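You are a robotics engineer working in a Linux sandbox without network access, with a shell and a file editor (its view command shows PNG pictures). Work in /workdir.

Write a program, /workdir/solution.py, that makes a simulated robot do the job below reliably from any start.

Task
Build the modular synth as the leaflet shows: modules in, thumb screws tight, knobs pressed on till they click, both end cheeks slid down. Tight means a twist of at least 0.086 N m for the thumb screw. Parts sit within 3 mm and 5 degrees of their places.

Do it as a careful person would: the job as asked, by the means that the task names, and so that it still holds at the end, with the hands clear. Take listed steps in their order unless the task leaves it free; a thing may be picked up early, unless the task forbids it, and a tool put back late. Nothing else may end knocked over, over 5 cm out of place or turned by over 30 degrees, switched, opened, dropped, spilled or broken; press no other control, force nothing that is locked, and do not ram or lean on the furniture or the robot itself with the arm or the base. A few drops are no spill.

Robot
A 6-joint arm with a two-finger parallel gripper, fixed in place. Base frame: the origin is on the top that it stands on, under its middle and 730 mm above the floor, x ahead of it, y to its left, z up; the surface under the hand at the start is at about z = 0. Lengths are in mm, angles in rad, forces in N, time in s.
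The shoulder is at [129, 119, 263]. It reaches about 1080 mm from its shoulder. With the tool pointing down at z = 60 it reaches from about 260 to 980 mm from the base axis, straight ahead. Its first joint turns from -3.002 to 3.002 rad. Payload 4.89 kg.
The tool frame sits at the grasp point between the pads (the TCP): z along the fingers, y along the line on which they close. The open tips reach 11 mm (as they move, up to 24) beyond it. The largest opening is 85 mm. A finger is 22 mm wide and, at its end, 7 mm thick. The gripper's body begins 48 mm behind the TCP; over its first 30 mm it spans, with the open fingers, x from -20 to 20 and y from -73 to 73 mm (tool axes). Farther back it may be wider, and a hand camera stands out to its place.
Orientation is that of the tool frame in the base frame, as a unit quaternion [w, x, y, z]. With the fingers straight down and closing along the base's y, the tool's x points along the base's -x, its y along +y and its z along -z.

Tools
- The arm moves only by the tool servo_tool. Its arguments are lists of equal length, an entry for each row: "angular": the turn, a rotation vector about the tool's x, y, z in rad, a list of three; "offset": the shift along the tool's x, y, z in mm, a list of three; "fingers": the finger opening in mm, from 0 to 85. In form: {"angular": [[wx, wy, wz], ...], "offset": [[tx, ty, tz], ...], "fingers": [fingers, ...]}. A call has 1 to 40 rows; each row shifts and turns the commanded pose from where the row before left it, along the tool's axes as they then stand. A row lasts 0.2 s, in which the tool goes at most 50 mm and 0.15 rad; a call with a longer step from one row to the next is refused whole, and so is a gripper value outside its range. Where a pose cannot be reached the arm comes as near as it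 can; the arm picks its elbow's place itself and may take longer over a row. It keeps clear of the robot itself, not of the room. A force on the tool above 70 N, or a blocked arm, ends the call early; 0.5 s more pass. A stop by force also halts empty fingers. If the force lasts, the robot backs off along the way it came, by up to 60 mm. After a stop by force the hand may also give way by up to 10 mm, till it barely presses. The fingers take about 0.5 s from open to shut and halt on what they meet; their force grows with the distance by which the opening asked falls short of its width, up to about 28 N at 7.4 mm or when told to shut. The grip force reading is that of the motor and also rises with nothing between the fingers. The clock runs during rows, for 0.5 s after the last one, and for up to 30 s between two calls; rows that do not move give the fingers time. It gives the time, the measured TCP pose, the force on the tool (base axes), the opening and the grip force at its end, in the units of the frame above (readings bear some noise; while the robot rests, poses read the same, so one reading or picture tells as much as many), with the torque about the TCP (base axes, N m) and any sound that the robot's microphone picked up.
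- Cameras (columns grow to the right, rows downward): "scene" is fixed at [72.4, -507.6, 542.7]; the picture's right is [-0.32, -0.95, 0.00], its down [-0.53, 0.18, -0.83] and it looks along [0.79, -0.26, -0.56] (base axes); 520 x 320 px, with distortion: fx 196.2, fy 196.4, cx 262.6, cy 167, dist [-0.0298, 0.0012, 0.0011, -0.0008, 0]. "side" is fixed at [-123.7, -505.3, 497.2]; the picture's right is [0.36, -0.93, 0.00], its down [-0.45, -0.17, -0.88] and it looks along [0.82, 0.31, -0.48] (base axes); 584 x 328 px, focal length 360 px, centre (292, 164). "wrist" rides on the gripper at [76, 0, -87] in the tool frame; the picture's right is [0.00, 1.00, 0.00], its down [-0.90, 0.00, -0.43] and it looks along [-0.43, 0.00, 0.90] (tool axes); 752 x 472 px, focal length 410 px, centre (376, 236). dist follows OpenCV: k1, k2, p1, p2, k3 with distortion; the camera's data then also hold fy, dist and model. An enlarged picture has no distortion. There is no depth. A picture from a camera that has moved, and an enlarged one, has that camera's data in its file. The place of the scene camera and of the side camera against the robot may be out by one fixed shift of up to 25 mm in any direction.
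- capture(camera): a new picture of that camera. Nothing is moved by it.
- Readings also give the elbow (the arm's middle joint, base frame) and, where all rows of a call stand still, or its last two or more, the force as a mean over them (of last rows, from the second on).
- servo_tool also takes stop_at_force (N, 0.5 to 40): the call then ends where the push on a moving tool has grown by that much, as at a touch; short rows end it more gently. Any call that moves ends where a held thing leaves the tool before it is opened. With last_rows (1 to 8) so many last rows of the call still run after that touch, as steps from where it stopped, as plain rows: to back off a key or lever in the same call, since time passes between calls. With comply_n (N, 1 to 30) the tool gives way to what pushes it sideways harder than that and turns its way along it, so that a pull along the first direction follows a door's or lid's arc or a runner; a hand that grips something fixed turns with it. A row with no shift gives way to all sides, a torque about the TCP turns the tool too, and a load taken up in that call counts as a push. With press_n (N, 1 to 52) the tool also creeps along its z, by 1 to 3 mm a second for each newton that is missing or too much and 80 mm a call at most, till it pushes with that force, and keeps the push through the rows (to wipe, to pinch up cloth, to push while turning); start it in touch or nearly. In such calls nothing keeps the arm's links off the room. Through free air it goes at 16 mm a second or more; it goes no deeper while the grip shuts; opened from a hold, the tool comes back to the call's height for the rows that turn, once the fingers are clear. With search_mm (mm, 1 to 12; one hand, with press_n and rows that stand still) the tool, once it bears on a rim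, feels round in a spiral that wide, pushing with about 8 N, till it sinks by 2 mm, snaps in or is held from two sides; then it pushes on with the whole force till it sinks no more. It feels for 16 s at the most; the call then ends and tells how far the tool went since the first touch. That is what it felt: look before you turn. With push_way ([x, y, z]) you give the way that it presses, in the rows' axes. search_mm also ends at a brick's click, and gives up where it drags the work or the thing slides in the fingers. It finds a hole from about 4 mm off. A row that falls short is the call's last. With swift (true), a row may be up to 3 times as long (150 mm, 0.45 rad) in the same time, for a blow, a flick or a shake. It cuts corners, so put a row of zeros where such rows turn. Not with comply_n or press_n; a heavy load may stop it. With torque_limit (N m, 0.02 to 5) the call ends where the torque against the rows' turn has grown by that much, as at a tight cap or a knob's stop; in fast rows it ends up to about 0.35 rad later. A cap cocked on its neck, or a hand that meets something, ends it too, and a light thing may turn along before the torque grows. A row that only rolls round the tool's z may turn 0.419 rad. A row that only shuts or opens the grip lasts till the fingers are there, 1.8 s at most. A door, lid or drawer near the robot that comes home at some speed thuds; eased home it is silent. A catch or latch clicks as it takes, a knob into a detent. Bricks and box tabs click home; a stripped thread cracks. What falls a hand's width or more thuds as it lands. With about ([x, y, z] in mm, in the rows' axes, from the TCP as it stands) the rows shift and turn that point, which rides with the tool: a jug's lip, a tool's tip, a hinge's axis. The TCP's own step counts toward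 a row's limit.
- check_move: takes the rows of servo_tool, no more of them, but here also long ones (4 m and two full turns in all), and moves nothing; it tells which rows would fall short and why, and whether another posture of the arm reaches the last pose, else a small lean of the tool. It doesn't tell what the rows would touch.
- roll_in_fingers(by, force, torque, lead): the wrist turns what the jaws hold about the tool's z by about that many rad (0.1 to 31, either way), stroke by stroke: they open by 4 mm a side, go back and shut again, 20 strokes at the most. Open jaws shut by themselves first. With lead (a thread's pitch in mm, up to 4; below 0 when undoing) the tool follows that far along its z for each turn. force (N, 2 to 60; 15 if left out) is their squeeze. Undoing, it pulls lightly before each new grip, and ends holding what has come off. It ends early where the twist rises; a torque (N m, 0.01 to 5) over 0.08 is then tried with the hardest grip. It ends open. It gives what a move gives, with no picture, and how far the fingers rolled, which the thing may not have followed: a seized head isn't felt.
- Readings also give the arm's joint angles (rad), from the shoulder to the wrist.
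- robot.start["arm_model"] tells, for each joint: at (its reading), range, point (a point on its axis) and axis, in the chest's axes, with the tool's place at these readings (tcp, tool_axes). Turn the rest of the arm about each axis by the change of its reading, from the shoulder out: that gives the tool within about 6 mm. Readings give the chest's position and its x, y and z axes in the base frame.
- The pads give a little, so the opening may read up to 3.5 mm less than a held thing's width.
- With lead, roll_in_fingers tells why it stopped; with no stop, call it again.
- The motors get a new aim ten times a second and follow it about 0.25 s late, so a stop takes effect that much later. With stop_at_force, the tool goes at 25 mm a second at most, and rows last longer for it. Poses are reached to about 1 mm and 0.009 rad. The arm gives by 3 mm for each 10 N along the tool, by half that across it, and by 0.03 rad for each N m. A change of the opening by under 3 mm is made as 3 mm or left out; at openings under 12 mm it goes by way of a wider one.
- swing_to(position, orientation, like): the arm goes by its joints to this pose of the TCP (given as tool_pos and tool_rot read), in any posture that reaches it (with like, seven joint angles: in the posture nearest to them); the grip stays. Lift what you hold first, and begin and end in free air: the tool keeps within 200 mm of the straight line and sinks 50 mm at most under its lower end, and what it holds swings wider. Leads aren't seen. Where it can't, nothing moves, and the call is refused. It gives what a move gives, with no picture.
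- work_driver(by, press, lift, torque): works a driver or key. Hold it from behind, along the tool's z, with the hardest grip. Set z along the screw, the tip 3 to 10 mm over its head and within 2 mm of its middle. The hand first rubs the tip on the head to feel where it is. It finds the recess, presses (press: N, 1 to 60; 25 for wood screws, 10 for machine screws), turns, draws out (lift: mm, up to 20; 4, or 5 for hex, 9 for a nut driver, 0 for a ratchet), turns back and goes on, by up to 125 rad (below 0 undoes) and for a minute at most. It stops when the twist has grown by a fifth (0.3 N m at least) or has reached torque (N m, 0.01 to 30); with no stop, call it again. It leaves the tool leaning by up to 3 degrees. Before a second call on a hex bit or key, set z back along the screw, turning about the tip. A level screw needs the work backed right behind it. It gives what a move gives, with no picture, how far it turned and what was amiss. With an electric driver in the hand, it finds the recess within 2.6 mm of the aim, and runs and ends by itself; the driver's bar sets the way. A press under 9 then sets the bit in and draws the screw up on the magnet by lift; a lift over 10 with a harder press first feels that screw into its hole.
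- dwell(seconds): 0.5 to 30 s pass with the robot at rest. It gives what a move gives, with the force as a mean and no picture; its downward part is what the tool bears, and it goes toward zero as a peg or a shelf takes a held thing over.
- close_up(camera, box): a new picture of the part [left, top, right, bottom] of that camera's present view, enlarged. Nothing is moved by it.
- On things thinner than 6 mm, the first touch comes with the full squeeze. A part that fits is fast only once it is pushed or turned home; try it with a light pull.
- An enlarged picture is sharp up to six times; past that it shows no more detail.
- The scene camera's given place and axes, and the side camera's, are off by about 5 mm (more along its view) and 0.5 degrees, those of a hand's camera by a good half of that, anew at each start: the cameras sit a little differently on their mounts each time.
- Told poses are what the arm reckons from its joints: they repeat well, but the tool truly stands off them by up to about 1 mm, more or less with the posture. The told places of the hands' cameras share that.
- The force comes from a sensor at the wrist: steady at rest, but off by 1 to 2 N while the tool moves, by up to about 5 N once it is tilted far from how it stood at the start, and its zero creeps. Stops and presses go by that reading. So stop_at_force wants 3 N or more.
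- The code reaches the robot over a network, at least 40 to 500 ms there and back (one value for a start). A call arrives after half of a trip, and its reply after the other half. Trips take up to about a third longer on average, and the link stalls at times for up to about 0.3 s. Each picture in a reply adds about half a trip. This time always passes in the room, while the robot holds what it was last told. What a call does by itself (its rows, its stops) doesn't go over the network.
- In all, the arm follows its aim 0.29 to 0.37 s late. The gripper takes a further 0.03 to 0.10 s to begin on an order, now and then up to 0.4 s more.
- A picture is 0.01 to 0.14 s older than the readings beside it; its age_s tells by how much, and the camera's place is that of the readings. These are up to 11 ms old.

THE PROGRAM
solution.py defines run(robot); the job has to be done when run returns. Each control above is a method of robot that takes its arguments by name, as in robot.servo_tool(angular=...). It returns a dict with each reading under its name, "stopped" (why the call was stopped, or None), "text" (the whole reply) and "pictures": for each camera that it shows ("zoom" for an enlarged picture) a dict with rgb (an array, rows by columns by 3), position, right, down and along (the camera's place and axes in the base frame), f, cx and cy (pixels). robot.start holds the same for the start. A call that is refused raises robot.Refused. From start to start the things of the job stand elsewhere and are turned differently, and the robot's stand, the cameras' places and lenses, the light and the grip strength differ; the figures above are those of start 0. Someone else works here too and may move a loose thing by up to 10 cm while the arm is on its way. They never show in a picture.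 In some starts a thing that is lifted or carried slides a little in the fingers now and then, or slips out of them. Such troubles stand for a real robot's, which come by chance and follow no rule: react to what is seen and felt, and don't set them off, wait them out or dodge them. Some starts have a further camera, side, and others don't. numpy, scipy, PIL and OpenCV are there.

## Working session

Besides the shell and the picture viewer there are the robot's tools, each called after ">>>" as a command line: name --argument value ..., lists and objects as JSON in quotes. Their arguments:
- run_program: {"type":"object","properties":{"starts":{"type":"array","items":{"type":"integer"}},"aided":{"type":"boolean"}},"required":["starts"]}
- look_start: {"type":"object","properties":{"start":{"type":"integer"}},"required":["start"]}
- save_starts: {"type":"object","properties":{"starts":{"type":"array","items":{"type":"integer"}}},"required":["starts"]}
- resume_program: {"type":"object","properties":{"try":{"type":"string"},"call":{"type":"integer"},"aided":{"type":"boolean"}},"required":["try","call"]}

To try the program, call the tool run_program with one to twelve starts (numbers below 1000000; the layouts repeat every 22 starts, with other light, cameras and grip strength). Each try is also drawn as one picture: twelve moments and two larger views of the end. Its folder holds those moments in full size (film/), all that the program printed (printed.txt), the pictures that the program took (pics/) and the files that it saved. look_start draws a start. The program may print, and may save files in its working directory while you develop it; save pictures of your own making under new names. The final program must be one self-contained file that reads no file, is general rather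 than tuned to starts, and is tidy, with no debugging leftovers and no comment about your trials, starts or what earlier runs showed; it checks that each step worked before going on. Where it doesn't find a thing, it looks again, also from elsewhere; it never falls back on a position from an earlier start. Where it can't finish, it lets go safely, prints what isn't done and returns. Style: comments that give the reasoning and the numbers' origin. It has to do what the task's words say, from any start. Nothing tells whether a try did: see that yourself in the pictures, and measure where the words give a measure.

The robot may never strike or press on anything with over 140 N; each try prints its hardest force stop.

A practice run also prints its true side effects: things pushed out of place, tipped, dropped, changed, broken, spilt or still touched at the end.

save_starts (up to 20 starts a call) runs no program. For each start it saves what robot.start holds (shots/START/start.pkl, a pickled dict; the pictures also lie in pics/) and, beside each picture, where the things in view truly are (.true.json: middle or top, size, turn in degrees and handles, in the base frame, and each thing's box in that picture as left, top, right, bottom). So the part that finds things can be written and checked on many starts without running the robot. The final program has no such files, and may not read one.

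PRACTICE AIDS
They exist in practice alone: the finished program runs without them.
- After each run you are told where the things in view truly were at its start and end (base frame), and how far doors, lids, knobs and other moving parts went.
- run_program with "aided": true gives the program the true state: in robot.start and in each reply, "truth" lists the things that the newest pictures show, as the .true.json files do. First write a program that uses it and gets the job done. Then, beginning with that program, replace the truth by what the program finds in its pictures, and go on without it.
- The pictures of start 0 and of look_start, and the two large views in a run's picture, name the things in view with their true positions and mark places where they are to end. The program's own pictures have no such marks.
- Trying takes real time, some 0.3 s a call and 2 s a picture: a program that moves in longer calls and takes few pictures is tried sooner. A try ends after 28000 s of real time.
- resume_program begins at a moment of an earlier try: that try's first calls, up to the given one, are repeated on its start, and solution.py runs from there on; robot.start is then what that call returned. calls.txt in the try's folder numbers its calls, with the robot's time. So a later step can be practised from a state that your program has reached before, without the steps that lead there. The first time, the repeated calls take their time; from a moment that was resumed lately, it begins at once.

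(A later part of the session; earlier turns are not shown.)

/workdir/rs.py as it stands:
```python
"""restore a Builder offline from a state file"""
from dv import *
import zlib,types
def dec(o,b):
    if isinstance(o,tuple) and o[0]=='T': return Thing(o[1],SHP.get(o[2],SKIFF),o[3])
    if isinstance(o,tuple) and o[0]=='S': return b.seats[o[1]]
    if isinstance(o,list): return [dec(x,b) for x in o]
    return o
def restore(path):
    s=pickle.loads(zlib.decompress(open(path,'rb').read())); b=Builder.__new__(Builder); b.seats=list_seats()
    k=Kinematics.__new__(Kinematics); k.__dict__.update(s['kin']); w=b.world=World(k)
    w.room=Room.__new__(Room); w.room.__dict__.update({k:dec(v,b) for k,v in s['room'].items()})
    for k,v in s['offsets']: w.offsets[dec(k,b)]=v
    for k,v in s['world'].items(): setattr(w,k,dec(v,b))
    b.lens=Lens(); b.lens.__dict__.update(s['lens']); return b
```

View /workdir/v/a.png

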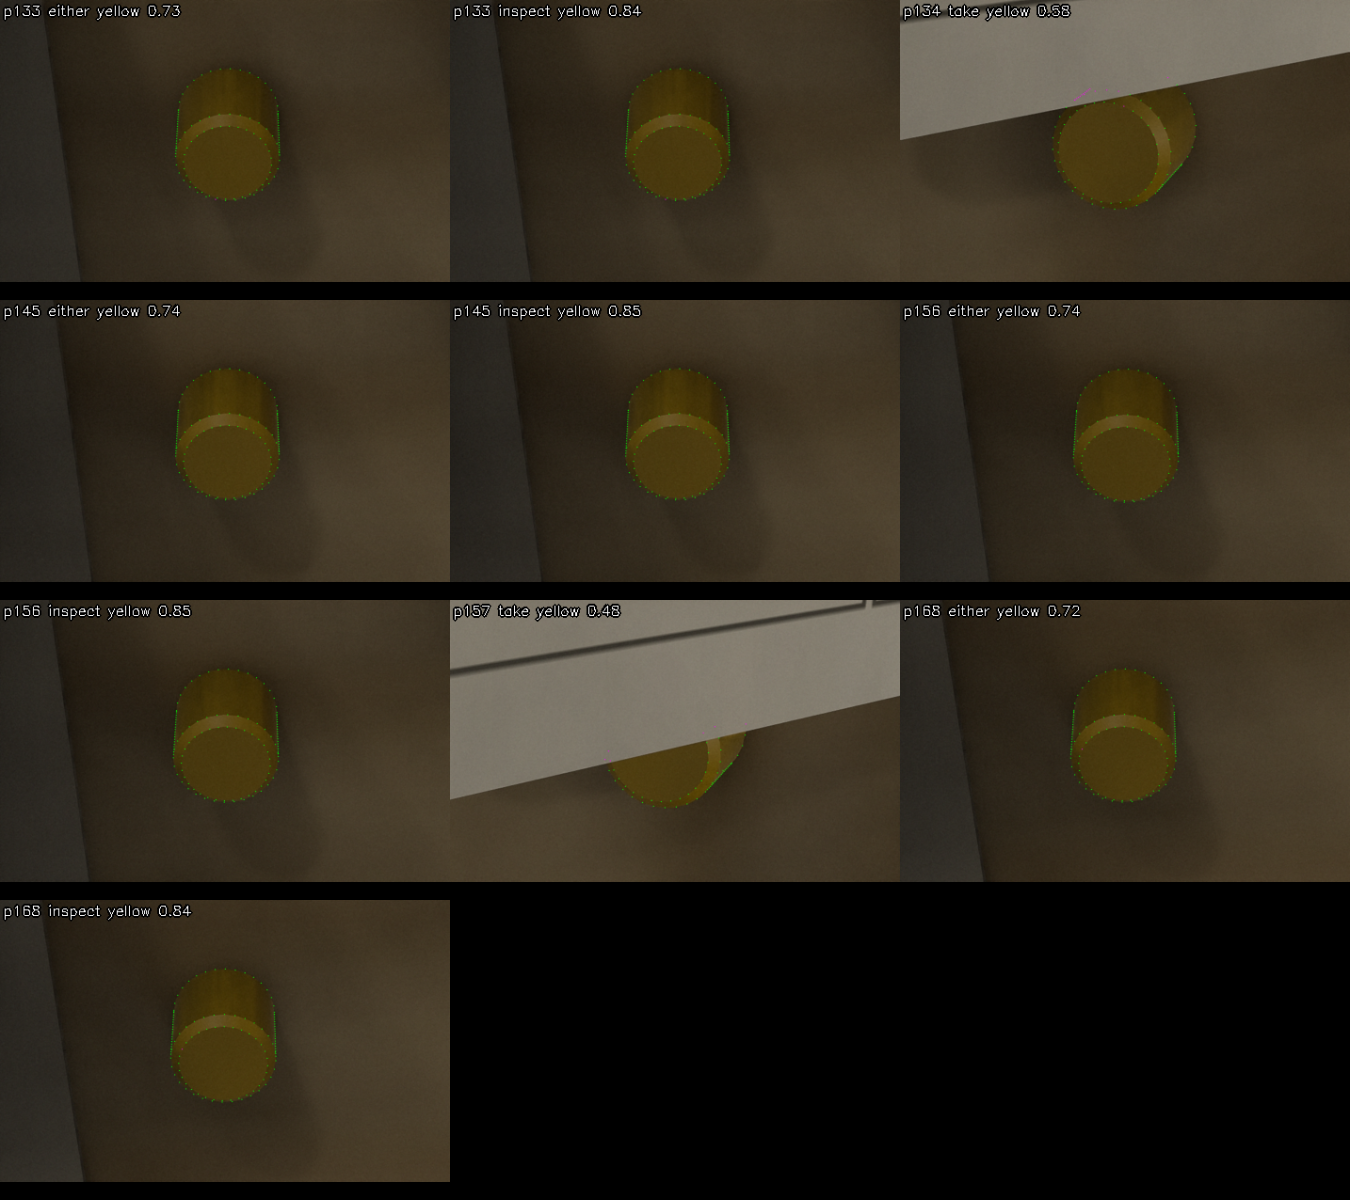

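```bash
cd /workdir && for r in 022_start19 024_start41 029_start63; do echo == $r; grep -A7 'take <yellow knob \[ *79' runs/$r/log.txt | cut -c1-170; grep 'take <cheek' runs/$r/log.txt | cut -c1-150; done; echo; grep -h 'askew True' runs/0{24,27,29,30,31}_start*/log.txt | grep ' take' | sed -E 's/.*take <([a-z ]+)\[ *([0-9-]+)[.0-9]* +([0-9-]+)[.0-9]* +([0-9]+).*grasp\((.*) askew.*/\1 \2 \3 \4 \5/' | sort | awk '{printf "%s | ", $0; if (NR%3==0) print ""}'
```

```text
== 022_start19
 486 p177   1534     take <yellow knob [ 791.  -572.6    8.5] yaw 0.0> grasp(tilt 28 w19 o29 askew True)
 487 p177   1542      ~servo n9 f -> [803.0, -549.1, 115.5] w29.2 F[-1.5, -0.1, 0.5] 
 488 p178   1542      merit 0.71 in take
 489 p178   1546      ~servo n19 f4.0 -> [792.7, -566.2, 32.7] w29.2 F[-0.6, 0.1, 0.6] 
 490 p178   1548      ~servo n3 f -> [792.7, -566.2, 32.6] w19.1 F[-0.9, 0.2, 0.6] 
 491 p178   1550      ~servo n9 f -> [792.5, -566.4, 115.6] w19.1 F[-0.8, 0.0, 0.2] 
 491 p178   1550     put_down .
 492 p178   1556      ~servo n25 f -> [714.9, -40.1, 60.2] w19.1 F[0.1, -1.4, 1.3] 
== 024_start41
 404 p116   1411     take <yellow knob [ 793.7 -571.5    8.5] yaw 0.0> grasp(tilt 21 w19 o29 askew True)
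 405 p116   1422      ~servo n30 f -> [799.2, -550.8, 114.6] w28.4 F[-0.4, 0.2, -0.7] 
 406 p117   1422      merit 0.71 in take
 407 p117   1426      ~servo n19 f4.0 -> [796.1, -564.5, 31.0] w28.4 F[-0.1, 0.0, -0.6] 
 408 p117   1428      ~servo n3 f -> [796.2, -564.3, 32.0] w19.6 F[0.2, -0.2, 2.2] 
 409 p117   1430      ~servo n9 f -> [795.6, -565.2, 113.6] w19.6 F[0.1, -0.2, -0.9] 
 409 p117   1430     put_down .
 410 p117   1435      ~servo n18 f -> [719.7, -39.9, 58.5] w19.6 F[-0.1, -0.5, 0.0] 
 537 p154   1694    take <cheek [ 841.8 -501.3   28. ] yaw 3.0> grasp(tilt 6 w16 o32 askew False)
 557 p161   1737    take <cheek [ 289.6 -388.2   28. ] yaw -86.5> grasp(tilt 6 w16 o32 askew False)
== 029_start63
 422 p130   1595     take <yellow knob [ 790.7 -572.8    8.5] yaw 0.0> grasp(tilt 28 w19 o29 askew True)
 423 p130   1606      ~servo n13 f -> [813.3, -532.9, 107.0] w28.9 F[-0.6, -0.2, -1.2] 
 424 p131   1606      merit 0.73 in take
 425 p131   1611      ~servo n19 f4.0 -> [793.3, -566.1, 31.8] w28.9 F[-0.5, 0.1, -0.6] 
 426 p131   1613      ~servo n3 f -> [793.3, -566.1, 31.8] w19.2 F[-0.7, 0.0, -0.5] 
 427 p131   1616      ~servo n9 f -> [792.5, -566.3, 114.7] w18.7 F[-0.7, -0.2, -1.6] 
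 427 p131   1616     put_down .
 428 p131   1622      ~servo n23 f -> [815.2, -218.7, 60.5] w18.7 F[0.8, -0.4, 0.1] 
 579 p175   1963     take <cheek [ 288.7 -388.9   28. ] yaw -87.2> grasp(tilt 35 w16 o32 askew False)
 592 p178   2010     take <cheek [ 818.9 -220.6   68.8] yaw 164.3 z[-0.27, -0.96, 0.0]> grasp(tilt 35 w16 o32 askew False)
 605 p181   2053    take <cheek [ 820.6 -219.8   27.6] yaw 166.2> grasp(tilt 0 w16 o32 askew False)
 665 p208   2202    take <cheek [ 839.5 -503.1   28. ] yaw 2.4> grasp(tilt 6 w16 o32 askew False)
 685 p215   2250    take <cheek [ 822.9 -220.7   28. ] yaw 165.7> grasp(tilt 0 w16 o32 askew False)
 739 p239   2370    take <cheek [ 824.6 -221.    28. ] yaw 164.9> grasp(tilt 0 w16 o32 askew False)
 868 p299   2643    take <cheek [ 827.6 -221.9   28. ] yaw 164.3> grasp(tilt 0 w16 o32 askew False)
 947 p335   2816    take <cheek [ 830.4 -222.6   28. ] yaw 163.7> grasp(tilt 0 w16 o32 askew False)

blue knob  268 -481 8 tilt 14 w19 o35 | blue knob  924 -472 8 tilt 18 w19 o35 | blue knob  925 -473 8 tilt 25 w19 o35 | 
cheek  319 -455 8 tilt 35 w55.200000000000045 o71.20000000000005 | cheek  917 -529 28 tilt 35 w16 o32 | cheek  918 -525 28 tilt 45 w16 o32 | 
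cheek  937 -419 28 tilt 25 w16 o32 | cheek  938 -421 28 tilt 14 w16 o32 | cheek  939 -419 28 tilt 14 w16 o32 | 
envelope  237 -176 23 tilt 45 w12 o28 | envelope  238 -181 23 tilt 45 w12 o28 | envelope  238 -182 23 tilt 45 w12 o28 | 
envelope  251 -216 23 tilt 45 w12 o28 | envelope  252 -214 23 tilt 54 w12 o28 | envelope  260 -206 23 tilt 35 w12 o28 | 
envelope  260 -207 23 tilt 35 w12 o28 | envelope  260 -276 23 tilt 35 w12 o28 | envelope  260 -276 23 tilt 35 w12 o28 | 
envelope  260 -284 23 tilt 35 w12 o28 | envelope  260 -285 23 tilt 15 w12 o28 | envelope  260 -285 23 tilt 45 w12 o28 | 
envelope  261 -206 23 tilt 54 w12 o28 | envelope  261 -275 23 tilt 35 w12 o28 | envelope  269 -138 23 tilt 45 w12 o28 | 
filter  1064 -176 23 tilt 37 w12 o28 | filter  1065 -176 23 tilt 37 w12 o28 | filter  1066 -178 23 tilt 37 w12 o28 | 
filter  927 -370 23 tilt 14 w12 o28 | filter  927 -370 23 tilt 35 w12 o28 | filter  929 -370 23 tilt 35 w12 o28 | 
filter  933 -333 23 tilt 35 w12 o28 | filter  933 -334 23 tilt 35 w12 o28 | filter  933 -335 23 tilt 45 w12 o28 | 
filter  935 -382 23 tilt 28 w12 o28 | filter  969 -104 23 tilt 24 w12 o28 | filter  969 -106 23 tilt 12 w12 o28 | 
filter  971 -104 23 tilt 24 w12 o28 | red knob  1010 -441 8 tilt 37 w19 o35 | red knob  1010 -443 8 tilt 37 w19 o35 | 
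red knob  400 -0 9 tilt 40 w19 o35 | red knob  983 -490 8 tilt 40 w19 o35 | red knob  984 -490 8 tilt 40 w19 o35 | 
red knob  985 -491 8 tilt 40 w19 o35 | screw  1007 -326 7 tilt 45 w16 o32 | screw  338 -528 7 tilt 14 w16 o32 | 
screw  370 -496 7 tilt 6 w24 o30 | screw  370 -497 7 tilt 14 w24 o40 | screw  371 -496 7 tilt 6 w24 o30 | 
screw  485 -125 7 tilt 54 w24 o40 | screw  776 -304 11 tilt 54 w16 o32 | screw  856 -502 7 tilt 18 w16 o32 | 
screw  856 -503 7 tilt 18 w16 o32 | screw  856 -503 7 tilt 37 w16 o32 | screw  869 -538 7 tilt 24 w24 o40 | 
screw  870 -537 7 tilt 24 w24 o40 | screw  871 -538 7 tilt 24 w24 o40 | screw  922 -450 7 tilt 35 w16 o32 | 
screw  922 -451 7 tilt 35 w16 o32 | white knob  887 -536 8 tilt 36 w19 o35 | white knob  887 -537 8 tilt 36 w19 o35 | 
white knob  888 -537 8 tilt 36 w19 o35 | yellow knob  790 -572 8 tilt 28 w19 o29 | yellow knob  790 -579 8 tilt 22 w19 o35 | 
yellow knob  792 -572 8 tilt 22 w19 o35 | yellow knob  793 -571 8 tilt 21 w19 o29 | yellow knob  980 -511 8 tilt 37 w19 o35 | 
yellow knob  980 -512 8 tilt 47 w19 o35 | 
```

```bash
cd /workdir && cat t27.py; cat t23.py; ls data
```

```text
import t25
from t25 import *
from rs import restore
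def load_case(run,pic,who):
    R=Run(run); w,r,th,P,O=list(R.events(who=who,pics=[pic]))[-1]
    if who==['inspect']: w,r,th,P,O=max(R.events(who=who,pics=[pic]),key=lambda e:e[1])
    b=restore(sorted(glob.glob(f'runs/{run}/state_*'))[-1] if run.endswith('56') else f'runs/{run}/state_0243_build.pkl'); W=b.world
    W.loose=[th]+[o for o in O if o.shape in (CHEEK,KNOB,SCREW) and o.middle[2]<40]; W.room.leaflet=next(o for o in O if o.name=='leaflet')
    return W,th,next(s for s in b.seats if s not in W.filled),b.seats
if __name__=='__main__':
  for a in (('027_start56',122,['either']),('027_start49',79,['inspect'])):
    W,part,seat,seats=load_case(*a); others=W.things(but=part); res=[]
    print(a,part.middle,part.frame[:3,2],'leaflet',W.room.leaflet.frame[:3,3],'side',W.room.side,seat.label)
    for askew in (0,1):
        for cost,tool,width,held in grips_on(part,askew):
            if W.kinematics.solve(tool) is not None: res.append((*detail(W,part,tool,width+6,others),askew,width,tool,cost))
    res.sort(key=lambda r:-r[0]); print(len(res),'reachable')
    for r in res[:6]: print('  ',round(r[0],1),r[1],r[2],r[3],r[4][:3,2],r[4][:3,0],round(r[5],1),'all',round(W.spare(r[4],r[3]+6,others+[part]),1))
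    print(len(list(W.any_grasps(part))))
# replay hard cases
from t22 import *
seats=list_seats()
def case(f):
    s,k,fr,loose=pickle.load(open(f,'rb')); W=get(s); W.filled=seats[:k]; seat=seats[k]
    W.loose=[Thing(n,SH(n),f) for n,f in loose]; part=Thing(seat.name,seat.shape,fr); W.loose.insert(0,part); return W,part,seat
if __name__=='__main__':
  for f in sys.argv[1:]:
    W,part,seat=case(f); t0=time.time(); p0=part.middle; print(f,seat.label,p0,solve(W,part,seat,seats),f'{time.time()-t0:.0f}s',flush=True)
cal.pkl
hard_10_1_1.pkl
hard_1_1_0.pkl
hard_3_1_3.pkl
hard_4_1_3.pkl
hard_5_1_1.pkl
log0.pkl
log1.pkl
log10.pkl
log11.pkl
log12.pkl
log2.pkl
log3.pkl
log4.pkl
log5.pkl
log6.pkl
log7.pkl
log8.pkl
log9.pkl
reach.pkl
st0_121.pkl
world0.pkl
world1.pkl
world10.pkl
world11.pkl
world12.pkl
world2.pkl
world3.pkl
world4.pkl
world5.pkl
world6.pkl
world7.pkl
world8.pkl
world9.pkl
```

```bash
cd /workdir && ls && wc -l src/*.py && cat src/50_plan.py
```

```text
base.py
build.py
c0.npy
data
dev_collect.py
dev_tail.py
dv.py
e1.py
e2.py
ed.py
ev.py
geo0.py
lg.sh
lint.py
mont.py
p.py
pics
py
rs.py
runs
shots
solution.py
src
st1.py
st2.py
st3.py
start0
t1.py
t10.py
t11.py
t12.py
t13.py
t14.py
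t15.py
t16.py
t17.py
t18.py
t19.py
t2.py
t20.py
t21.py
t22.py
t23.py
t24.py
t25.py
t26.py
t27.py
t28.py
t29.py
t3.py
t30.py
t31.py
t32.py
t33.py
t34.py
t35.py
t36.py
t37.py
t38.py
t39.py
t4.py
t40.py
t41.py
t42.py
t43.py
t44.py
t45.py
t46.py
t47.py
t48.py
t49.py
t5.py
t6.py
t7.py
t8.py
t9.py
tools_truth.py
v
x1.py
x2.py
x3.py
x4.py
     9 src/00_head.py
   149 src/10_geometry.py
   281 src/20_shapes.py
   270 src/30_fit.py
   339 src/40_survey.py
   464 src/50_plan.py
    99 src/60_arm.py
   541 src/70_job.py
  2152 total


# ------------------------------------------------------------------------------------------------
# Planning: where the hand can go, and how it can hold a part both where it lies and where it belongs
# ------------------------------------------------------------------------------------------------

# Where each shape can be gripped: the middle of the grip, the axis of closing (None for any way
# across a round thing), the width, how far below that middle the pads may end, and a cost.
GRIPS = {
    MODULE: [((0, 0, 38), X, 12, (7,), 0.0), ((0, 0, 41), Y, 22, (9, 6), 0.8)],
    CHEEK: [((0, y, 49), X, 16, (8,), abs(y) / 60) for y in (-8, 8, -24, 24, -42, 42)],
    SCREW: [((0, 0, 21), None, 16, (7, 4), 0.0), ((0, 0, 12), Z, 24, (7,), 1.0)],
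    KNOB: [((0, 0, 10), None, 19, (6, 4), 0.0), ((0, 0, 8.5), Z, 17, (7,), 1.0)],
}

# A module on its side is stood up by its handle's upper corner; any deeper, the fingers meet the shafts.
CORNER_GRIPS = [((x, 0, 45.5), Y, 22, (5, 4), 0.0) for x in span(3)]

PITCHES = np.array([0, 6, -6, 12, -12, 24, -24, 35, -35, 45, -45, 54, -54]) * DEG

# The robot's own base plate, and the space beside it that no camera has looked into.
BASE = Shape([box((-200, 165), span(225), (0, 110))])
STAND = Shape([*BASE.solids, box((-400, 70), (-900, 0), (0, 300))])

# The radius of the forearm and the wrist, and the room round them. From its own parts, the robot
# keeps their middle line farther away.
BALL, BALL_ROOM, OWN_ROOM = 40.0, 12.0, 62.0

# Nothing loose is higher than the skiff with its knobs, 75 mm, wherever someone may have put it.
CLEAR_HEIGHT = 90.0

# A pose high over the middle of the table, from which every other one is easy to get to.
HUB = shift((550, -180, 330)) @ downward(-0.4)

# A place for a part: its pose, how far above that the fingers let go, the turns that do as well, and
# whether it is a seat, where the aim has to be measured and corrected.
Place = collections.namedtuple("Place", "frame let_go leeway is_seat", defaults=[False])
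Grasp = collections.namedtuple("Grasp", "tool hover lifted opening width held askew")


class World:
    """All that is known to stand on the table, and the questions that a move has to ask of it."""

    def __init__(self, kinematics):
        self.kinematics = kinematics
        self.room = self.skiff = self.strip = None
        self.loose, self.filled = [], []
        # Tool poses that have failed in the present step, whatever the cause was.
        self.barred = []
        # The share of the usual room that is kept round the arm and between the fingers and a part.
        self.caution = 1.0
        # A module has a little play in its bay, and takes its shafts and its hole along.
        self.offsets = collections.defaultdict(pose)

    @property
    def modules(self):
        return sum(seat.shape is MODULE for seat in self.filled)

    @property
    def assembly(self):
        return Thing("skiff", skiff_with(self.modules), self.skiff.frame)

    def wanted(self, seats):
        return [seat.name for seat in seats if seat not in self.filled]

    def around_assembly(self):
        return self.loose + [self.seated(seat) for seat in self.filled if seat.shape is not MODULE]

    def seated(self, seat):
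        # A screw has to pass both the panel's hole and the rail's.
        offset = between(pose(), self.offsets[seat.host or seat], 0.5 if seat.shape is SCREW else 1)
        return Thing(seat.name, seat.shape, self.skiff.frame @ offset @ seat.frame)

    def place_of(self, seat):
        return Place(self.seated(seat).frame, seat.way[-1][1], spins(24 if seat.shape.flanks else 1), True)

    def things(self, but=None):
        known = [self.room and self.room.leaflet, self.skiff, self.strip, *self.loose]
        return [thing for thing in known if thing and thing is not but] + [
            self.seated(seat) for seat in self.filled if seat is not but]

    def arm_balls(self, joints):
        """The middles of balls that stand for the upper arm, the forearm and the wrist's two elbows."""
        tool, elbow, end, across = self.kinematics.chain(joints)
        aside = self.kinematics.sideways * across
        knee, wrist = end + aside, tool[:3, 3] - self.kinematics.tool * tool[:3, 2]
        return (np.linspace(self.kinematics.shoulder, elbow, 8) + aside,
                np.array([*np.linspace(elbow, end, 8)[2:], end - 25 * across, end + 30 * unit(end - elbow)]),
                np.array([end + 60 * across, knee, knee - 25 * unit(wrist - knee), wrist, wrist - 25 * tool[:3, 2]]))

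    def spare(self, tool, opening, things, held=None, ease=0.0):
        """By how much the arm, the hand and what it holds clear everything, up to 15 mm.

        The robot keeps clear of itself anyway, so on the way it may come closer to itself by ease.
        """
        joints = self.kinematics.solve(tool)
        if joints is None or any(distance(tool, bad) < 20 and angle_between(tool, bad) < 0.2 for bad in self.barred):
            return -np.inf
        hand = hand_at(round(opening))
        points, room = apply(tool, hand.points), self.caution * hand.room
        upper, fore, wrist = self.arm_balls(joints)
        balls = np.vstack([fore, wrist])
        own = min(spatial.distance.cdist(upper, points).min() - OWN_ROOM / 2,
                  spatial.distance.cdist(fore, points).min(), BASE.gap(balls).min())
        least = min(15.0, own - OWN_ROOM + ease, (points[:, 2] - hand.floor).min())
        if held is not None:
            points = np.vstack([points, apply(tool @ held.frame, held.shape.points)])
            # A part that lies against something may slide along it as it is lifted.
            room = np.r_[room, np.full(len(held.shape.points), -0.7)]
        if self.room:
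            rims = (balls[:, None] + BALL * np.array([X, -X, Y, -Y, -Z])).reshape(-1, 3)
            least = min(least, (points[:, 2] - self.room.height(points) - room).min(),
                        (rims[:, 2] - self.room.height(rims)).min())
        points, room = np.vstack([points, balls]), np.r_[room, np.full(len(balls), BALL + self.caution * BALL_ROOM)]
        near = points[:, 0] - room < STAND.high[0] + 15
        least = min(least, (STAND.gap(points[near]) - room[near]).min(initial=np.inf))
        if self.room:
            walls = np.minimum(self.room.far - points[:, 0], points[:, 1] - self.room.side) - 3
            least = min(least, (np.minimum(walls, points[:, 2]) - room).min())
        low = points[:, 2] - room
        for thing in things:
            middle = thing.middle
            near = low < middle[2] + thing.shape.radius + 15
            near[near] = np.linalg.norm(points[near] - middle, axis=1) < thing.shape.radius + room[near] + 15
            if least >= 0 and near.any():
                least = min(least, (thing.gap(points[near]) - room[near]).min())
        return least

    def spare_along(self, poses, opening, things, held=None, ease=0.0):
        least = np.inf
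        for tool in poses:
            least = min(least, self.spare(tool, opening, things, held, ease))
            if least < 0:
                break
        return least

    def sweep(self, joints, goal, step):
        """Poses at most step mm apart that take the joints evenly to a goal."""
        target = self.kinematics.solve(goal)
        for count in itertools.count(max(1, int(distance(self.kinematics.chain(joints)[0], goal) / step))):
            poses = [self.kinematics.chain(angles)[0] for angles in np.linspace(joints, target, count + 1)]
            if all(distance(*pair) < step and angle_between(*pair) < 0.14 for pair in zip(poses, poses[1:])):
                return poses[1:-1] + [goal]

    def raised(self, tool, opening, held, height):
        """The pose straight above, with all of the hand over a height; drawn in where reach demands."""
        lowest = apply(tool, hand_at(round(opening)).points)[:, 2].min()
        if held is not None:
            lowest = min(lowest, apply(tool @ held.frame, held.shape.points)[:, 2].min())
        for inward in (0, 15, 40, 80, 140):
            above = shift(max(height - lowest, 0) * Z - inward * unit(tool[:3, 3] * (1, 1, 0))) @ tool
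            if self.kinematics.solve(above) is not None:
                return above
        return None

    def route(self, tool, joints, goal, opening, held):
        """Poses that lead up, across and down to a goal without touching anything."""
        things = self.things()
        if self.kinematics.solve(goal) is None:
            raise Blocked("a pose is out of reach")
        # Where the hand starts among things, it is enough that rising makes matters no worse.
        at_start = min(self.spare(tool, opening, things, held, 5) - 1, 0)
        for height in (CLEAR_HEIGHT, 170, 280):
            first, last = (self.raised(end, opening, held, height) for end in (tool, goal))
            if first is None or last is None:
                continue
            up, down = straight(tool, first, 30), straight(last, goal, 22)
            if (min((self.spare(row, opening, things, held, 5) for row in up), default=0) < at_start
                    or self.spare_along(down[:-1], opening, things, held, 5) < 0):
                continue
            # The way across keeps 4 mm to spare, unless one of its ends has less.
            needed = np.clip(min(self.spare(end, opening, things, held, 9) for end in (first, last)) - 1, 0, 4)
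            # A slanting hand that spins would sweep its camera through the forearm; an upright one does not.
            # Near a wall, the hand has room to turn only once it is drawn in.
            for stops in ([last], [righted(last), last], [righted(first), righted(last), last], [HUB, last],
                          [drawn_in(first), drawn_in(last), last], [drawn_in(first), HUB, drawn_in(last), last]):
                starts = [self.kinematics.solve(stop) for stop in [first, *stops]]
                starts[0] = starts[0] if up else joints
                if any(start is None for start in starts):
                    continue
                across = [row for start, stop in zip(starts, stops) for row in self.sweep(start, stop, 45)]
                halves = [between(*pair, 0.5) for pair in zip(across, across[1:])]
                if self.spare_along(across[1:-1] + halves, opening, things, held, 9) >= needed:
                    return up + across + down
        raise Blocked("there is no free way for the arm")

    def views(self, thing, away):
        """Free poses from which the camera sees a thing, clear above the fingertips, with their worth."""
        things, outward = self.things(), np.arctan2(thing.middle[1], thing.middle[0])
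        others = [other for other in things if distance(other.frame, thing.frame) > 0.1]
        for aside, pitch in itertools.product(np.arange(-2.5, 2.6, 0.5), (0.05, -0.3, -0.6)):
            tool = aimed_at(thing.middle, outward + aside, pitch, away)
            if self.spare(tool, 85, things) >= 10:
                eye = apply(tool, CAMERA_AT)
                seen = in_sight(eye, thing.outline(eye)[0], thing, others).mean()
                yield tool, unit(thing.middle - eye), seen - 0.03 * abs(aside) + 0.05 * pitch

    def ways_to(self, place, held, width, things, enough=np.inf):
        """Tool poses that set a held thing in a place, with their spare room, the best first."""
        found = []
        for tool, fall in poses_for(place, held, width):
            above = [shift(rise * Z) @ tool for rise in (0, 12, 35, 80)]
            spare = min(self.spare(tool, width, things), self.spare_along(above, width + LET_GO, things))
            # An elbow that is bent by 0.5 rad keeps 25 mm of reach in hand.
            if spare >= 0 and self.kinematics.solve(tool)[2] > 0.5 * place.is_seat:
                # A wrist near the middle of its range leaves room to correct the aim.
                found.append((min(spare, 4) - 0.4 * abs(self.kinematics.solve(tool)[5]) - fall, tool))
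                if len(found) >= enough:
                    break
        return [tool for _, tool in sorted(found, key=lambda pair: -pair[0])]

    def grasps(self, part, askew, place=None):
        """The grasps that reach a part and lift it without touching anything else, the best first.

        With a place, only those that can turn the part as it has to lie there.
        """
        others, waiting = self.things(but=part), []
        everything, extras = others + [part], (16, 10, 6, 6 * self.caution)
        for cost, tool, width, held in sorted(grips_on(part, askew), key=lambda grip: grip[0]):
            while waiting and waiting[0][0] <= cost:
                yield heapq.heappop(waiting)[2]
            if place and next(poses_for(place, held, width), None) is None:
                continue
            if self.spare(tool, width + extras[-1], others) < 0 or self.spare(tool, width, others) < 0:
                continue
            extra = next((extra for extra in extras if self.spare(tool, width + extra, everything) >= 0), None)
            if extra is None:
                continue
            back = -tool[:3, 2]
            ways = [[shift(far * way) @ tool for far in APPROACH] for way in (unit(back + Z), back, Z)]
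            spare, hover = best((min(self.spare_along(way, width + extra, everything), 4), way[-1]) for way in ways)
            lifts = [[shift(UNSEAT * Z + far * way) @ tool for far in LIFT] for way in (Z, unit(back + Z), back)]
            lifted = next((lift[-1] for lift in lifts if self.spare_along(lift, width, others, held) >= 0), None)
            if spare >= 0 and lifted is not None:
                # Neighbours may stand up to 3 mm off where they were seen, so a tight way in is a risk.
                cost += 0.25 * (4 - spare) + 0.02 * (16 - extra) + 0.1 * abs(self.kinematics.solve(tool)[5])
                heapq.heappush(waiting, (cost, id(tool), Grasp(tool, hover, lifted, width + extra, width, held, askew)))
        yield from (grasp for _, _, grasp in sorted(waiting))

    def serves(self, grasp, place, things):
        """Whether the arm can get to a grasp, and with it can set the part in a place."""
        with contextlib.suppress(Blocked):
            return (self.ways_to(place, grasp.held, grasp.width, things, enough=1)
                    and self.route(HUB, self.kinematics.solve(HUB), grasp.hover, grasp.opening, None))
        return False

    def direct_grasp(self, part, place):
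        things = self.things(but=part)
        grasps = itertools.islice(self.grasps(part, False, place), 40 if part.stage == 0 else 0)
        return next((grasp for grasp in grasps if self.serves(grasp, place, things)), None)

    def any_grasps(self, part, place=None):
        return itertools.chain(self.grasps(part, False, place), self.grasps(part, True, place))

    @contextlib.contextmanager
    def without(self, *parts):
        loose, self.loose = self.loose, [thing for thing in self.loose if thing not in parts]
        yield
        self.loose = loose

    def blockers(self, part, place):
        """The loose parts nearby without which a part could be brought nearer to its place."""
        def in_the_way(*others):
            with self.without(*others):
                return self.relay(part, place) is not None

        # The hand and its camera take up about 170 mm round a part.
        gaps = {other: other.gap(part.points).min()
                for other in self.loose if other is not part and other.name != "clutter"}
        near = sorted((other for other in gaps if gaps[other] < 170), key=gaps.get)
        if not near or not in_the_way(*near):
            return []
        return [other for other in near if in_the_way(other)] or near

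    def free_spots(self, but):
        """Bare places on the table with the most room round them, where the arm works easily."""
        points = level(5, 10).reshape(-1, 3)
        # Wood farther than this from the side wall may be the floor: the table is 800 mm deep.
        bare = self.room.bare & (MAP_Y < self.room.side + 780)[:, None]
        room = np.minimum(CELL * ndimage.distance_transform_edt(bare)[::10, ::10].ravel(), 130)
        for thing in self.things(but):
            room = np.minimum(room, thing.gap(points))
        # Near the wall the hand is cramped, and near the open edge a part that slips may roll off the table.
        outlying = np.abs(points[:, 1] - self.room.side - 480)
        awkward = np.abs(np.hypot(points[:, 0], points[:, 1]) - 620)
        worth = room - 0.15 * awkward - 0.3 * outlying
        spots = []
        for index in np.argsort(-worth)[:300]:
            if all(np.linalg.norm(points[index, :2] - spot[:2]) > 70 for spot in spots):
                spots.append(np.r_[points[index, :2], room[index]])
        return spots[:4]

    def stopovers(self, shape, rest, spots):
        """Places on the table, at the spots that have room enough, for a shape that rests in one way."""
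        turns = [0] if shape.flanks and abs(rest[2, 2]) > 0.9 else [0, 1, -1, 2, -2, 3, -3, 4]
        leeway = spins(12 if shape.flanks else 1)
        # A module that is let go within 30 degrees of lying on its side comes to lie so.
        if shape is MODULE and abs(rest[2, 2]) < 0.5:
            leeway += [twisted(pose(), shape.bulk, np.r_[0, 0, 0, angle * Y]) for angle in span(17 * DEG)]
        return [Place(flat(x, y, np.arctan2(y, x) + (4 + eighths) * np.pi / 4) @ rest, 1.0, leeway)
                for x, y, room in spots for eighths in turns if room > shape.radius + 5]

    def leads_on(self, part, place, stopover):
        """Whether a part at a stopover could be taken to its place, or else be turned to an earlier stage."""
        with self.without(part):
            part = part.at(stopover.frame)
            if part.stage == 0:
                # It will come to rest a little off, one way or the other.
                misses = np.outer((-1, 1), (3, 3, 0, 0, 0, 5 * DEG))
                return all(self.direct_grasp(part.at(twisted(part.frame, part.bulk, miss)), place) for miss in misses)
            return any(self.moves(part, part.stage - 1, [(*part.bulk[:2], np.inf)], 3))

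    def moves(self, part, stage, spots, tries):
        """Pairs of a grasp and a stopover at which it can leave a part resting at a stage."""
        things = self.things(but=part)
        for rest in RESTS[part.shape][stage]:
            stopovers = self.stopovers(part.shape, rest, spots)
            grasps = list(itertools.islice(self.any_grasps(part, stopovers[0]), tries)) if stopovers else []
            for stopover in stopovers:
                able = (grasp for grasp in grasps if self.serves(grasp, stopover, things))
                yield from ((grasp, stopover) for grasp in itertools.islice(able, 1))

    def relay(self, part, place):
        """A grasp and a stopover that bring a part as much nearer to its place as one move can, or None."""
        spots = self.free_spots(part)
        for stage in range(len(RESTS[part.shape]))[:part.stage + 1]:
            for grasp, stopover in self.moves(part, stage, spots, 12):
                if distance(stopover.frame, part.frame) > 12 and self.leads_on(part, place, stopover):
                    return grasp, stopover
        return None

    def last_resorts(self, part):
        """Places on the table for a part that is to be set down just as it hangs in the hand."""
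        hanging = shift(-np.r_[part.middle[:2], part.points[:, 2].min()]) @ part.frame
        for (x, y, _), yaw in itertools.product(self.free_spots(None), np.array([0, 1, -1, 2]) * np.pi / 2):
            yield Place(flat(x, y, yaw) @ hanging, 1.0, spins(1))


CAMERA_AT = np.array([76.3, 0.0, -87.0])
# The line of sight through row 170 of the wrist picture, in tool axes; the fingertips stay below row 290.
CLEAR_SIGHT = np.array([-np.sin(0.285), 0.0, np.cos(0.285)])
# The distances from a grasp at which the way in and the way out are checked. The last ones are their ends.
APPROACH, LIFT = (4, 9, 14, 20, 27, 35, 44, 55, 70, 85), (0, 15, 35, 70)
# A screw stands 10 mm deep in the strip, so every lift begins straight up.
UNSEAT = 13.0
# The fingers let go by opening this much more than the part's width.
LET_GO = 8.0


def aimed_at(point, yaw, pitch, away):
    """The tool pose from which the camera sees a point from so far away, clear of the fingers."""
    return shift(point) @ downward(yaw, pitch) @ shift(-CAMERA_AT - away * CLEAR_SIGHT)


def righted(tool):
    """The pose with the same TCP and the fingers swung straight down."""
    axis = np.cross(tool[:3, 2], -Z)
    return twisted(tool, tool[:3, 3], np.r_[0, 0, 0, unit(axis) * np.arccos(np.clip(-tool[2, 2], -1, 1))])


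def drawn_in(tool):
    """The pose a quarter of the way to the hub, without a turn."""
    return shift((HUB - tool)[:3, 3] / 4) @ tool


def between(first, second, share):
    moved = first @ turn(share * turn_between(first, second))
    moved[:3, 3] += share * (second[:3, 3] - first[:3, 3])
    return moved


def straight(first, second, step):
    """Poses along a straight line, without the first one; none if the two are the same."""
    rows = max(distance(first, second) / step, angle_between(first, second) / 0.12)
    count = int(np.ceil(rows - 1e-6))
    return [between(first, second, (index + 1) / count) for index in range(count)]


def poses_for(place, held, width):
    """The tool poses from which a held thing can be let go into a place, and how far it then falls."""
    hands = [hand_at(round(opening)) for opening in (width, width + LET_GO)]
    for leeway in place.leeway:
        tool = place.frame @ leeway @ inverse(held.frame)
        # Seen at less than 12 degrees, a hole in a panel shrinks to a line. Seen from on top, a screw's
        # head hides its tip.
        sight = unit(apply(tool, CAMERA_AT) - place.frame[:3, 3])
        if place.is_seat and (sight[2] < np.sin(12 * DEG) or held.shape is SCREW and tool[2, 0] > 0.25):
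            continue
        # The hand slants by 57 degrees at most. A part that it has turned over may have to fall the last
        # bit, for the fingers then end lower than the part does.
        if tool[2, 2] < -0.55:
            lowest = min(apply(tool, held.points)[:, 2].min(),
                         *((apply(tool, hand.points)[:, 2] - hand.floor).min() for hand in hands))
            if lowest > -11:
                yield shift(max(place.let_go, 0.3 - lowest) * Z) @ tool, max(-lowest, 0)


def spins(count):
    return [turn(2 * np.pi * index / count * Z) for index in range(count)]


def grip_across(part):
    """A grip like those of GRIPS across the middle of a long part, however it lies."""
    points, across = part.points[abs(part.shape.points[:, 1]) < PAD_HALF + 1], unit(np.cross(part.frame[:3, 1], Z))
    aside = points @ across
    # The pads have to reach down to the widest place on either side.
    height = min(points[side * aside > (side * aside).max() - 4, 2].mean() for side in (-1, 1))
    middle = part.middle + ((aside.min() + aside.max()) / 2 - part.middle @ across) * across
    middle[2] = height
    return apply(inverse(part.frame), middle), across @ part.frame[:3, :3], np.ptp(aside), (7, 3), 1.0


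def grips_on(part, askew):
    """Every way to close the fingers on a resting part: (cost, tool pose, width, the part in the tool).

    Where room or reach runs out, a grip may be askew or off the pads' middle. The part then swings
    round to the pads, or at least is held well enough to be set down in a better place.
    """
    axes, is_round, floor = part.frame[:3, :3], bool(part.shape.flanks), part.points[:, 2].min()
    upright = abs(axes[2, 2]) > 0.9
    swivels = (0,) if is_round and upright else (0, 12, -12, 24, -24, 36, -36) if is_round else (0, 10, -10, 20, -20)
    rolls = (0, 7, -7, 14, -14) + (21, -21) * is_round
    # Swivel and roll in degrees, and a shift along the pads in mm.
    slants = [(0, 0, 0)]
    if askew:
        slants = [*itertools.product(swivels, rolls, [0]),
                  *itertools.product(swivels, [0], (4.5, -4.5, 8, -8) * is_round)][1:]
    grips = GRIPS[part.shape]
    if not is_round and part.stage > 0 and abs(axes[2, 1]) < 0.7:
        grips = grips + [grip_across(part)] + CORNER_GRIPS * (part.shape is MODULE)
    for middle, axis, width, depths, cost in grips:
        middle, across = apply(part.frame, middle), unit(np.cross(axes[:, 2], Z)) if axis is None else axes @ axis
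        if abs(across[2]) > 0.5:
            continue
        yaws = np.arctan2(across[1], across[0]) + np.array([-0.5, 0.5]) * np.pi
        yaws = np.arange(24) * np.pi / 12 if axis is None and upright else yaws
        depths = np.minimum(depths[:1] if askew else depths, middle[2] - floor - 1)
        for yaw, pitch, depth in itertools.product(yaws, PITCHES, dict.fromkeys(depths)):
            # The pad's lowest corner ends depth under the grip's middle, and at the middle's height
            # the pad reaches equally far ahead of it and behind it.
            slope, ahead = abs(pitch) + 1e-6, heading(yaw) * (1 if pitch <= 0 else -1)
            behind = depth * np.tan(slope)
            half = (min(depth / np.tan(slope), 2 * PAD_HALF / np.cos(slope) - behind) + behind) / 2
            tips = middle + (PAD_HALF * np.cos(slope) + behind - half) * ahead + (PAD_HALF * np.sin(slope) - depth) * Z
            square = shift(tips) @ downward(yaw, pitch) @ shift(-tip_depth(width) * Z)
            # The hand rolls with a part that leans sideways.
            lean = np.cross(square[:3, 1], across) * (square[:3, 1] @ across) * (axis is not None)
            square = twisted(square, middle, np.r_[0, 0, 0, lean])
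            # A lying screw is best taken at a slant, with the camera on top: a quarter turn then stands
            # it up with the hand slanting the other way, and the camera sees it from the side.
            # The more it slants now, the steeper the camera will look down on the hole.
            strain = 3 * abs(pitch - PITCHES.max()) if part.shape is SCREW and not upright else abs(pitch)
            price = cost + 0.1 * (depths[0] - depth) + 0.2 * max(-pitch, 0) + strain
            # The camera sees both ends of a cheek only if its middle is a little to the camera's side.
            price += 0.3 * (part.shape is CHEEK and apply(inverse(square), part.middle)[0] < 0)
            for swivel, roll, aside in (slant for slant in slants if abs(slant[2]) < half - 2.5 or not slant[2]):
                shifted = shift(aside * ahead) @ square
                # The lower finger has to stay off the table.
                rise = (width / 2 + 11) * np.sin(abs(roll) * DEG)
                rise = max(rise - (middle[2] - floor - depth - 1), 0) if is_round else rise / 2
                tool = twisted(shifted, middle, np.r_[rise * Z, roll * DEG * heading(yaw)])
                tool = twisted(tool, middle, np.r_[0, 0, 0, swivel * DEG * Z])
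                skew = abs(swivel) + 3 * abs(roll) + 3 * abs(aside)
                yield price + skew / 15, tool, width, part.at(inverse(shifted) @ part.frame)
```

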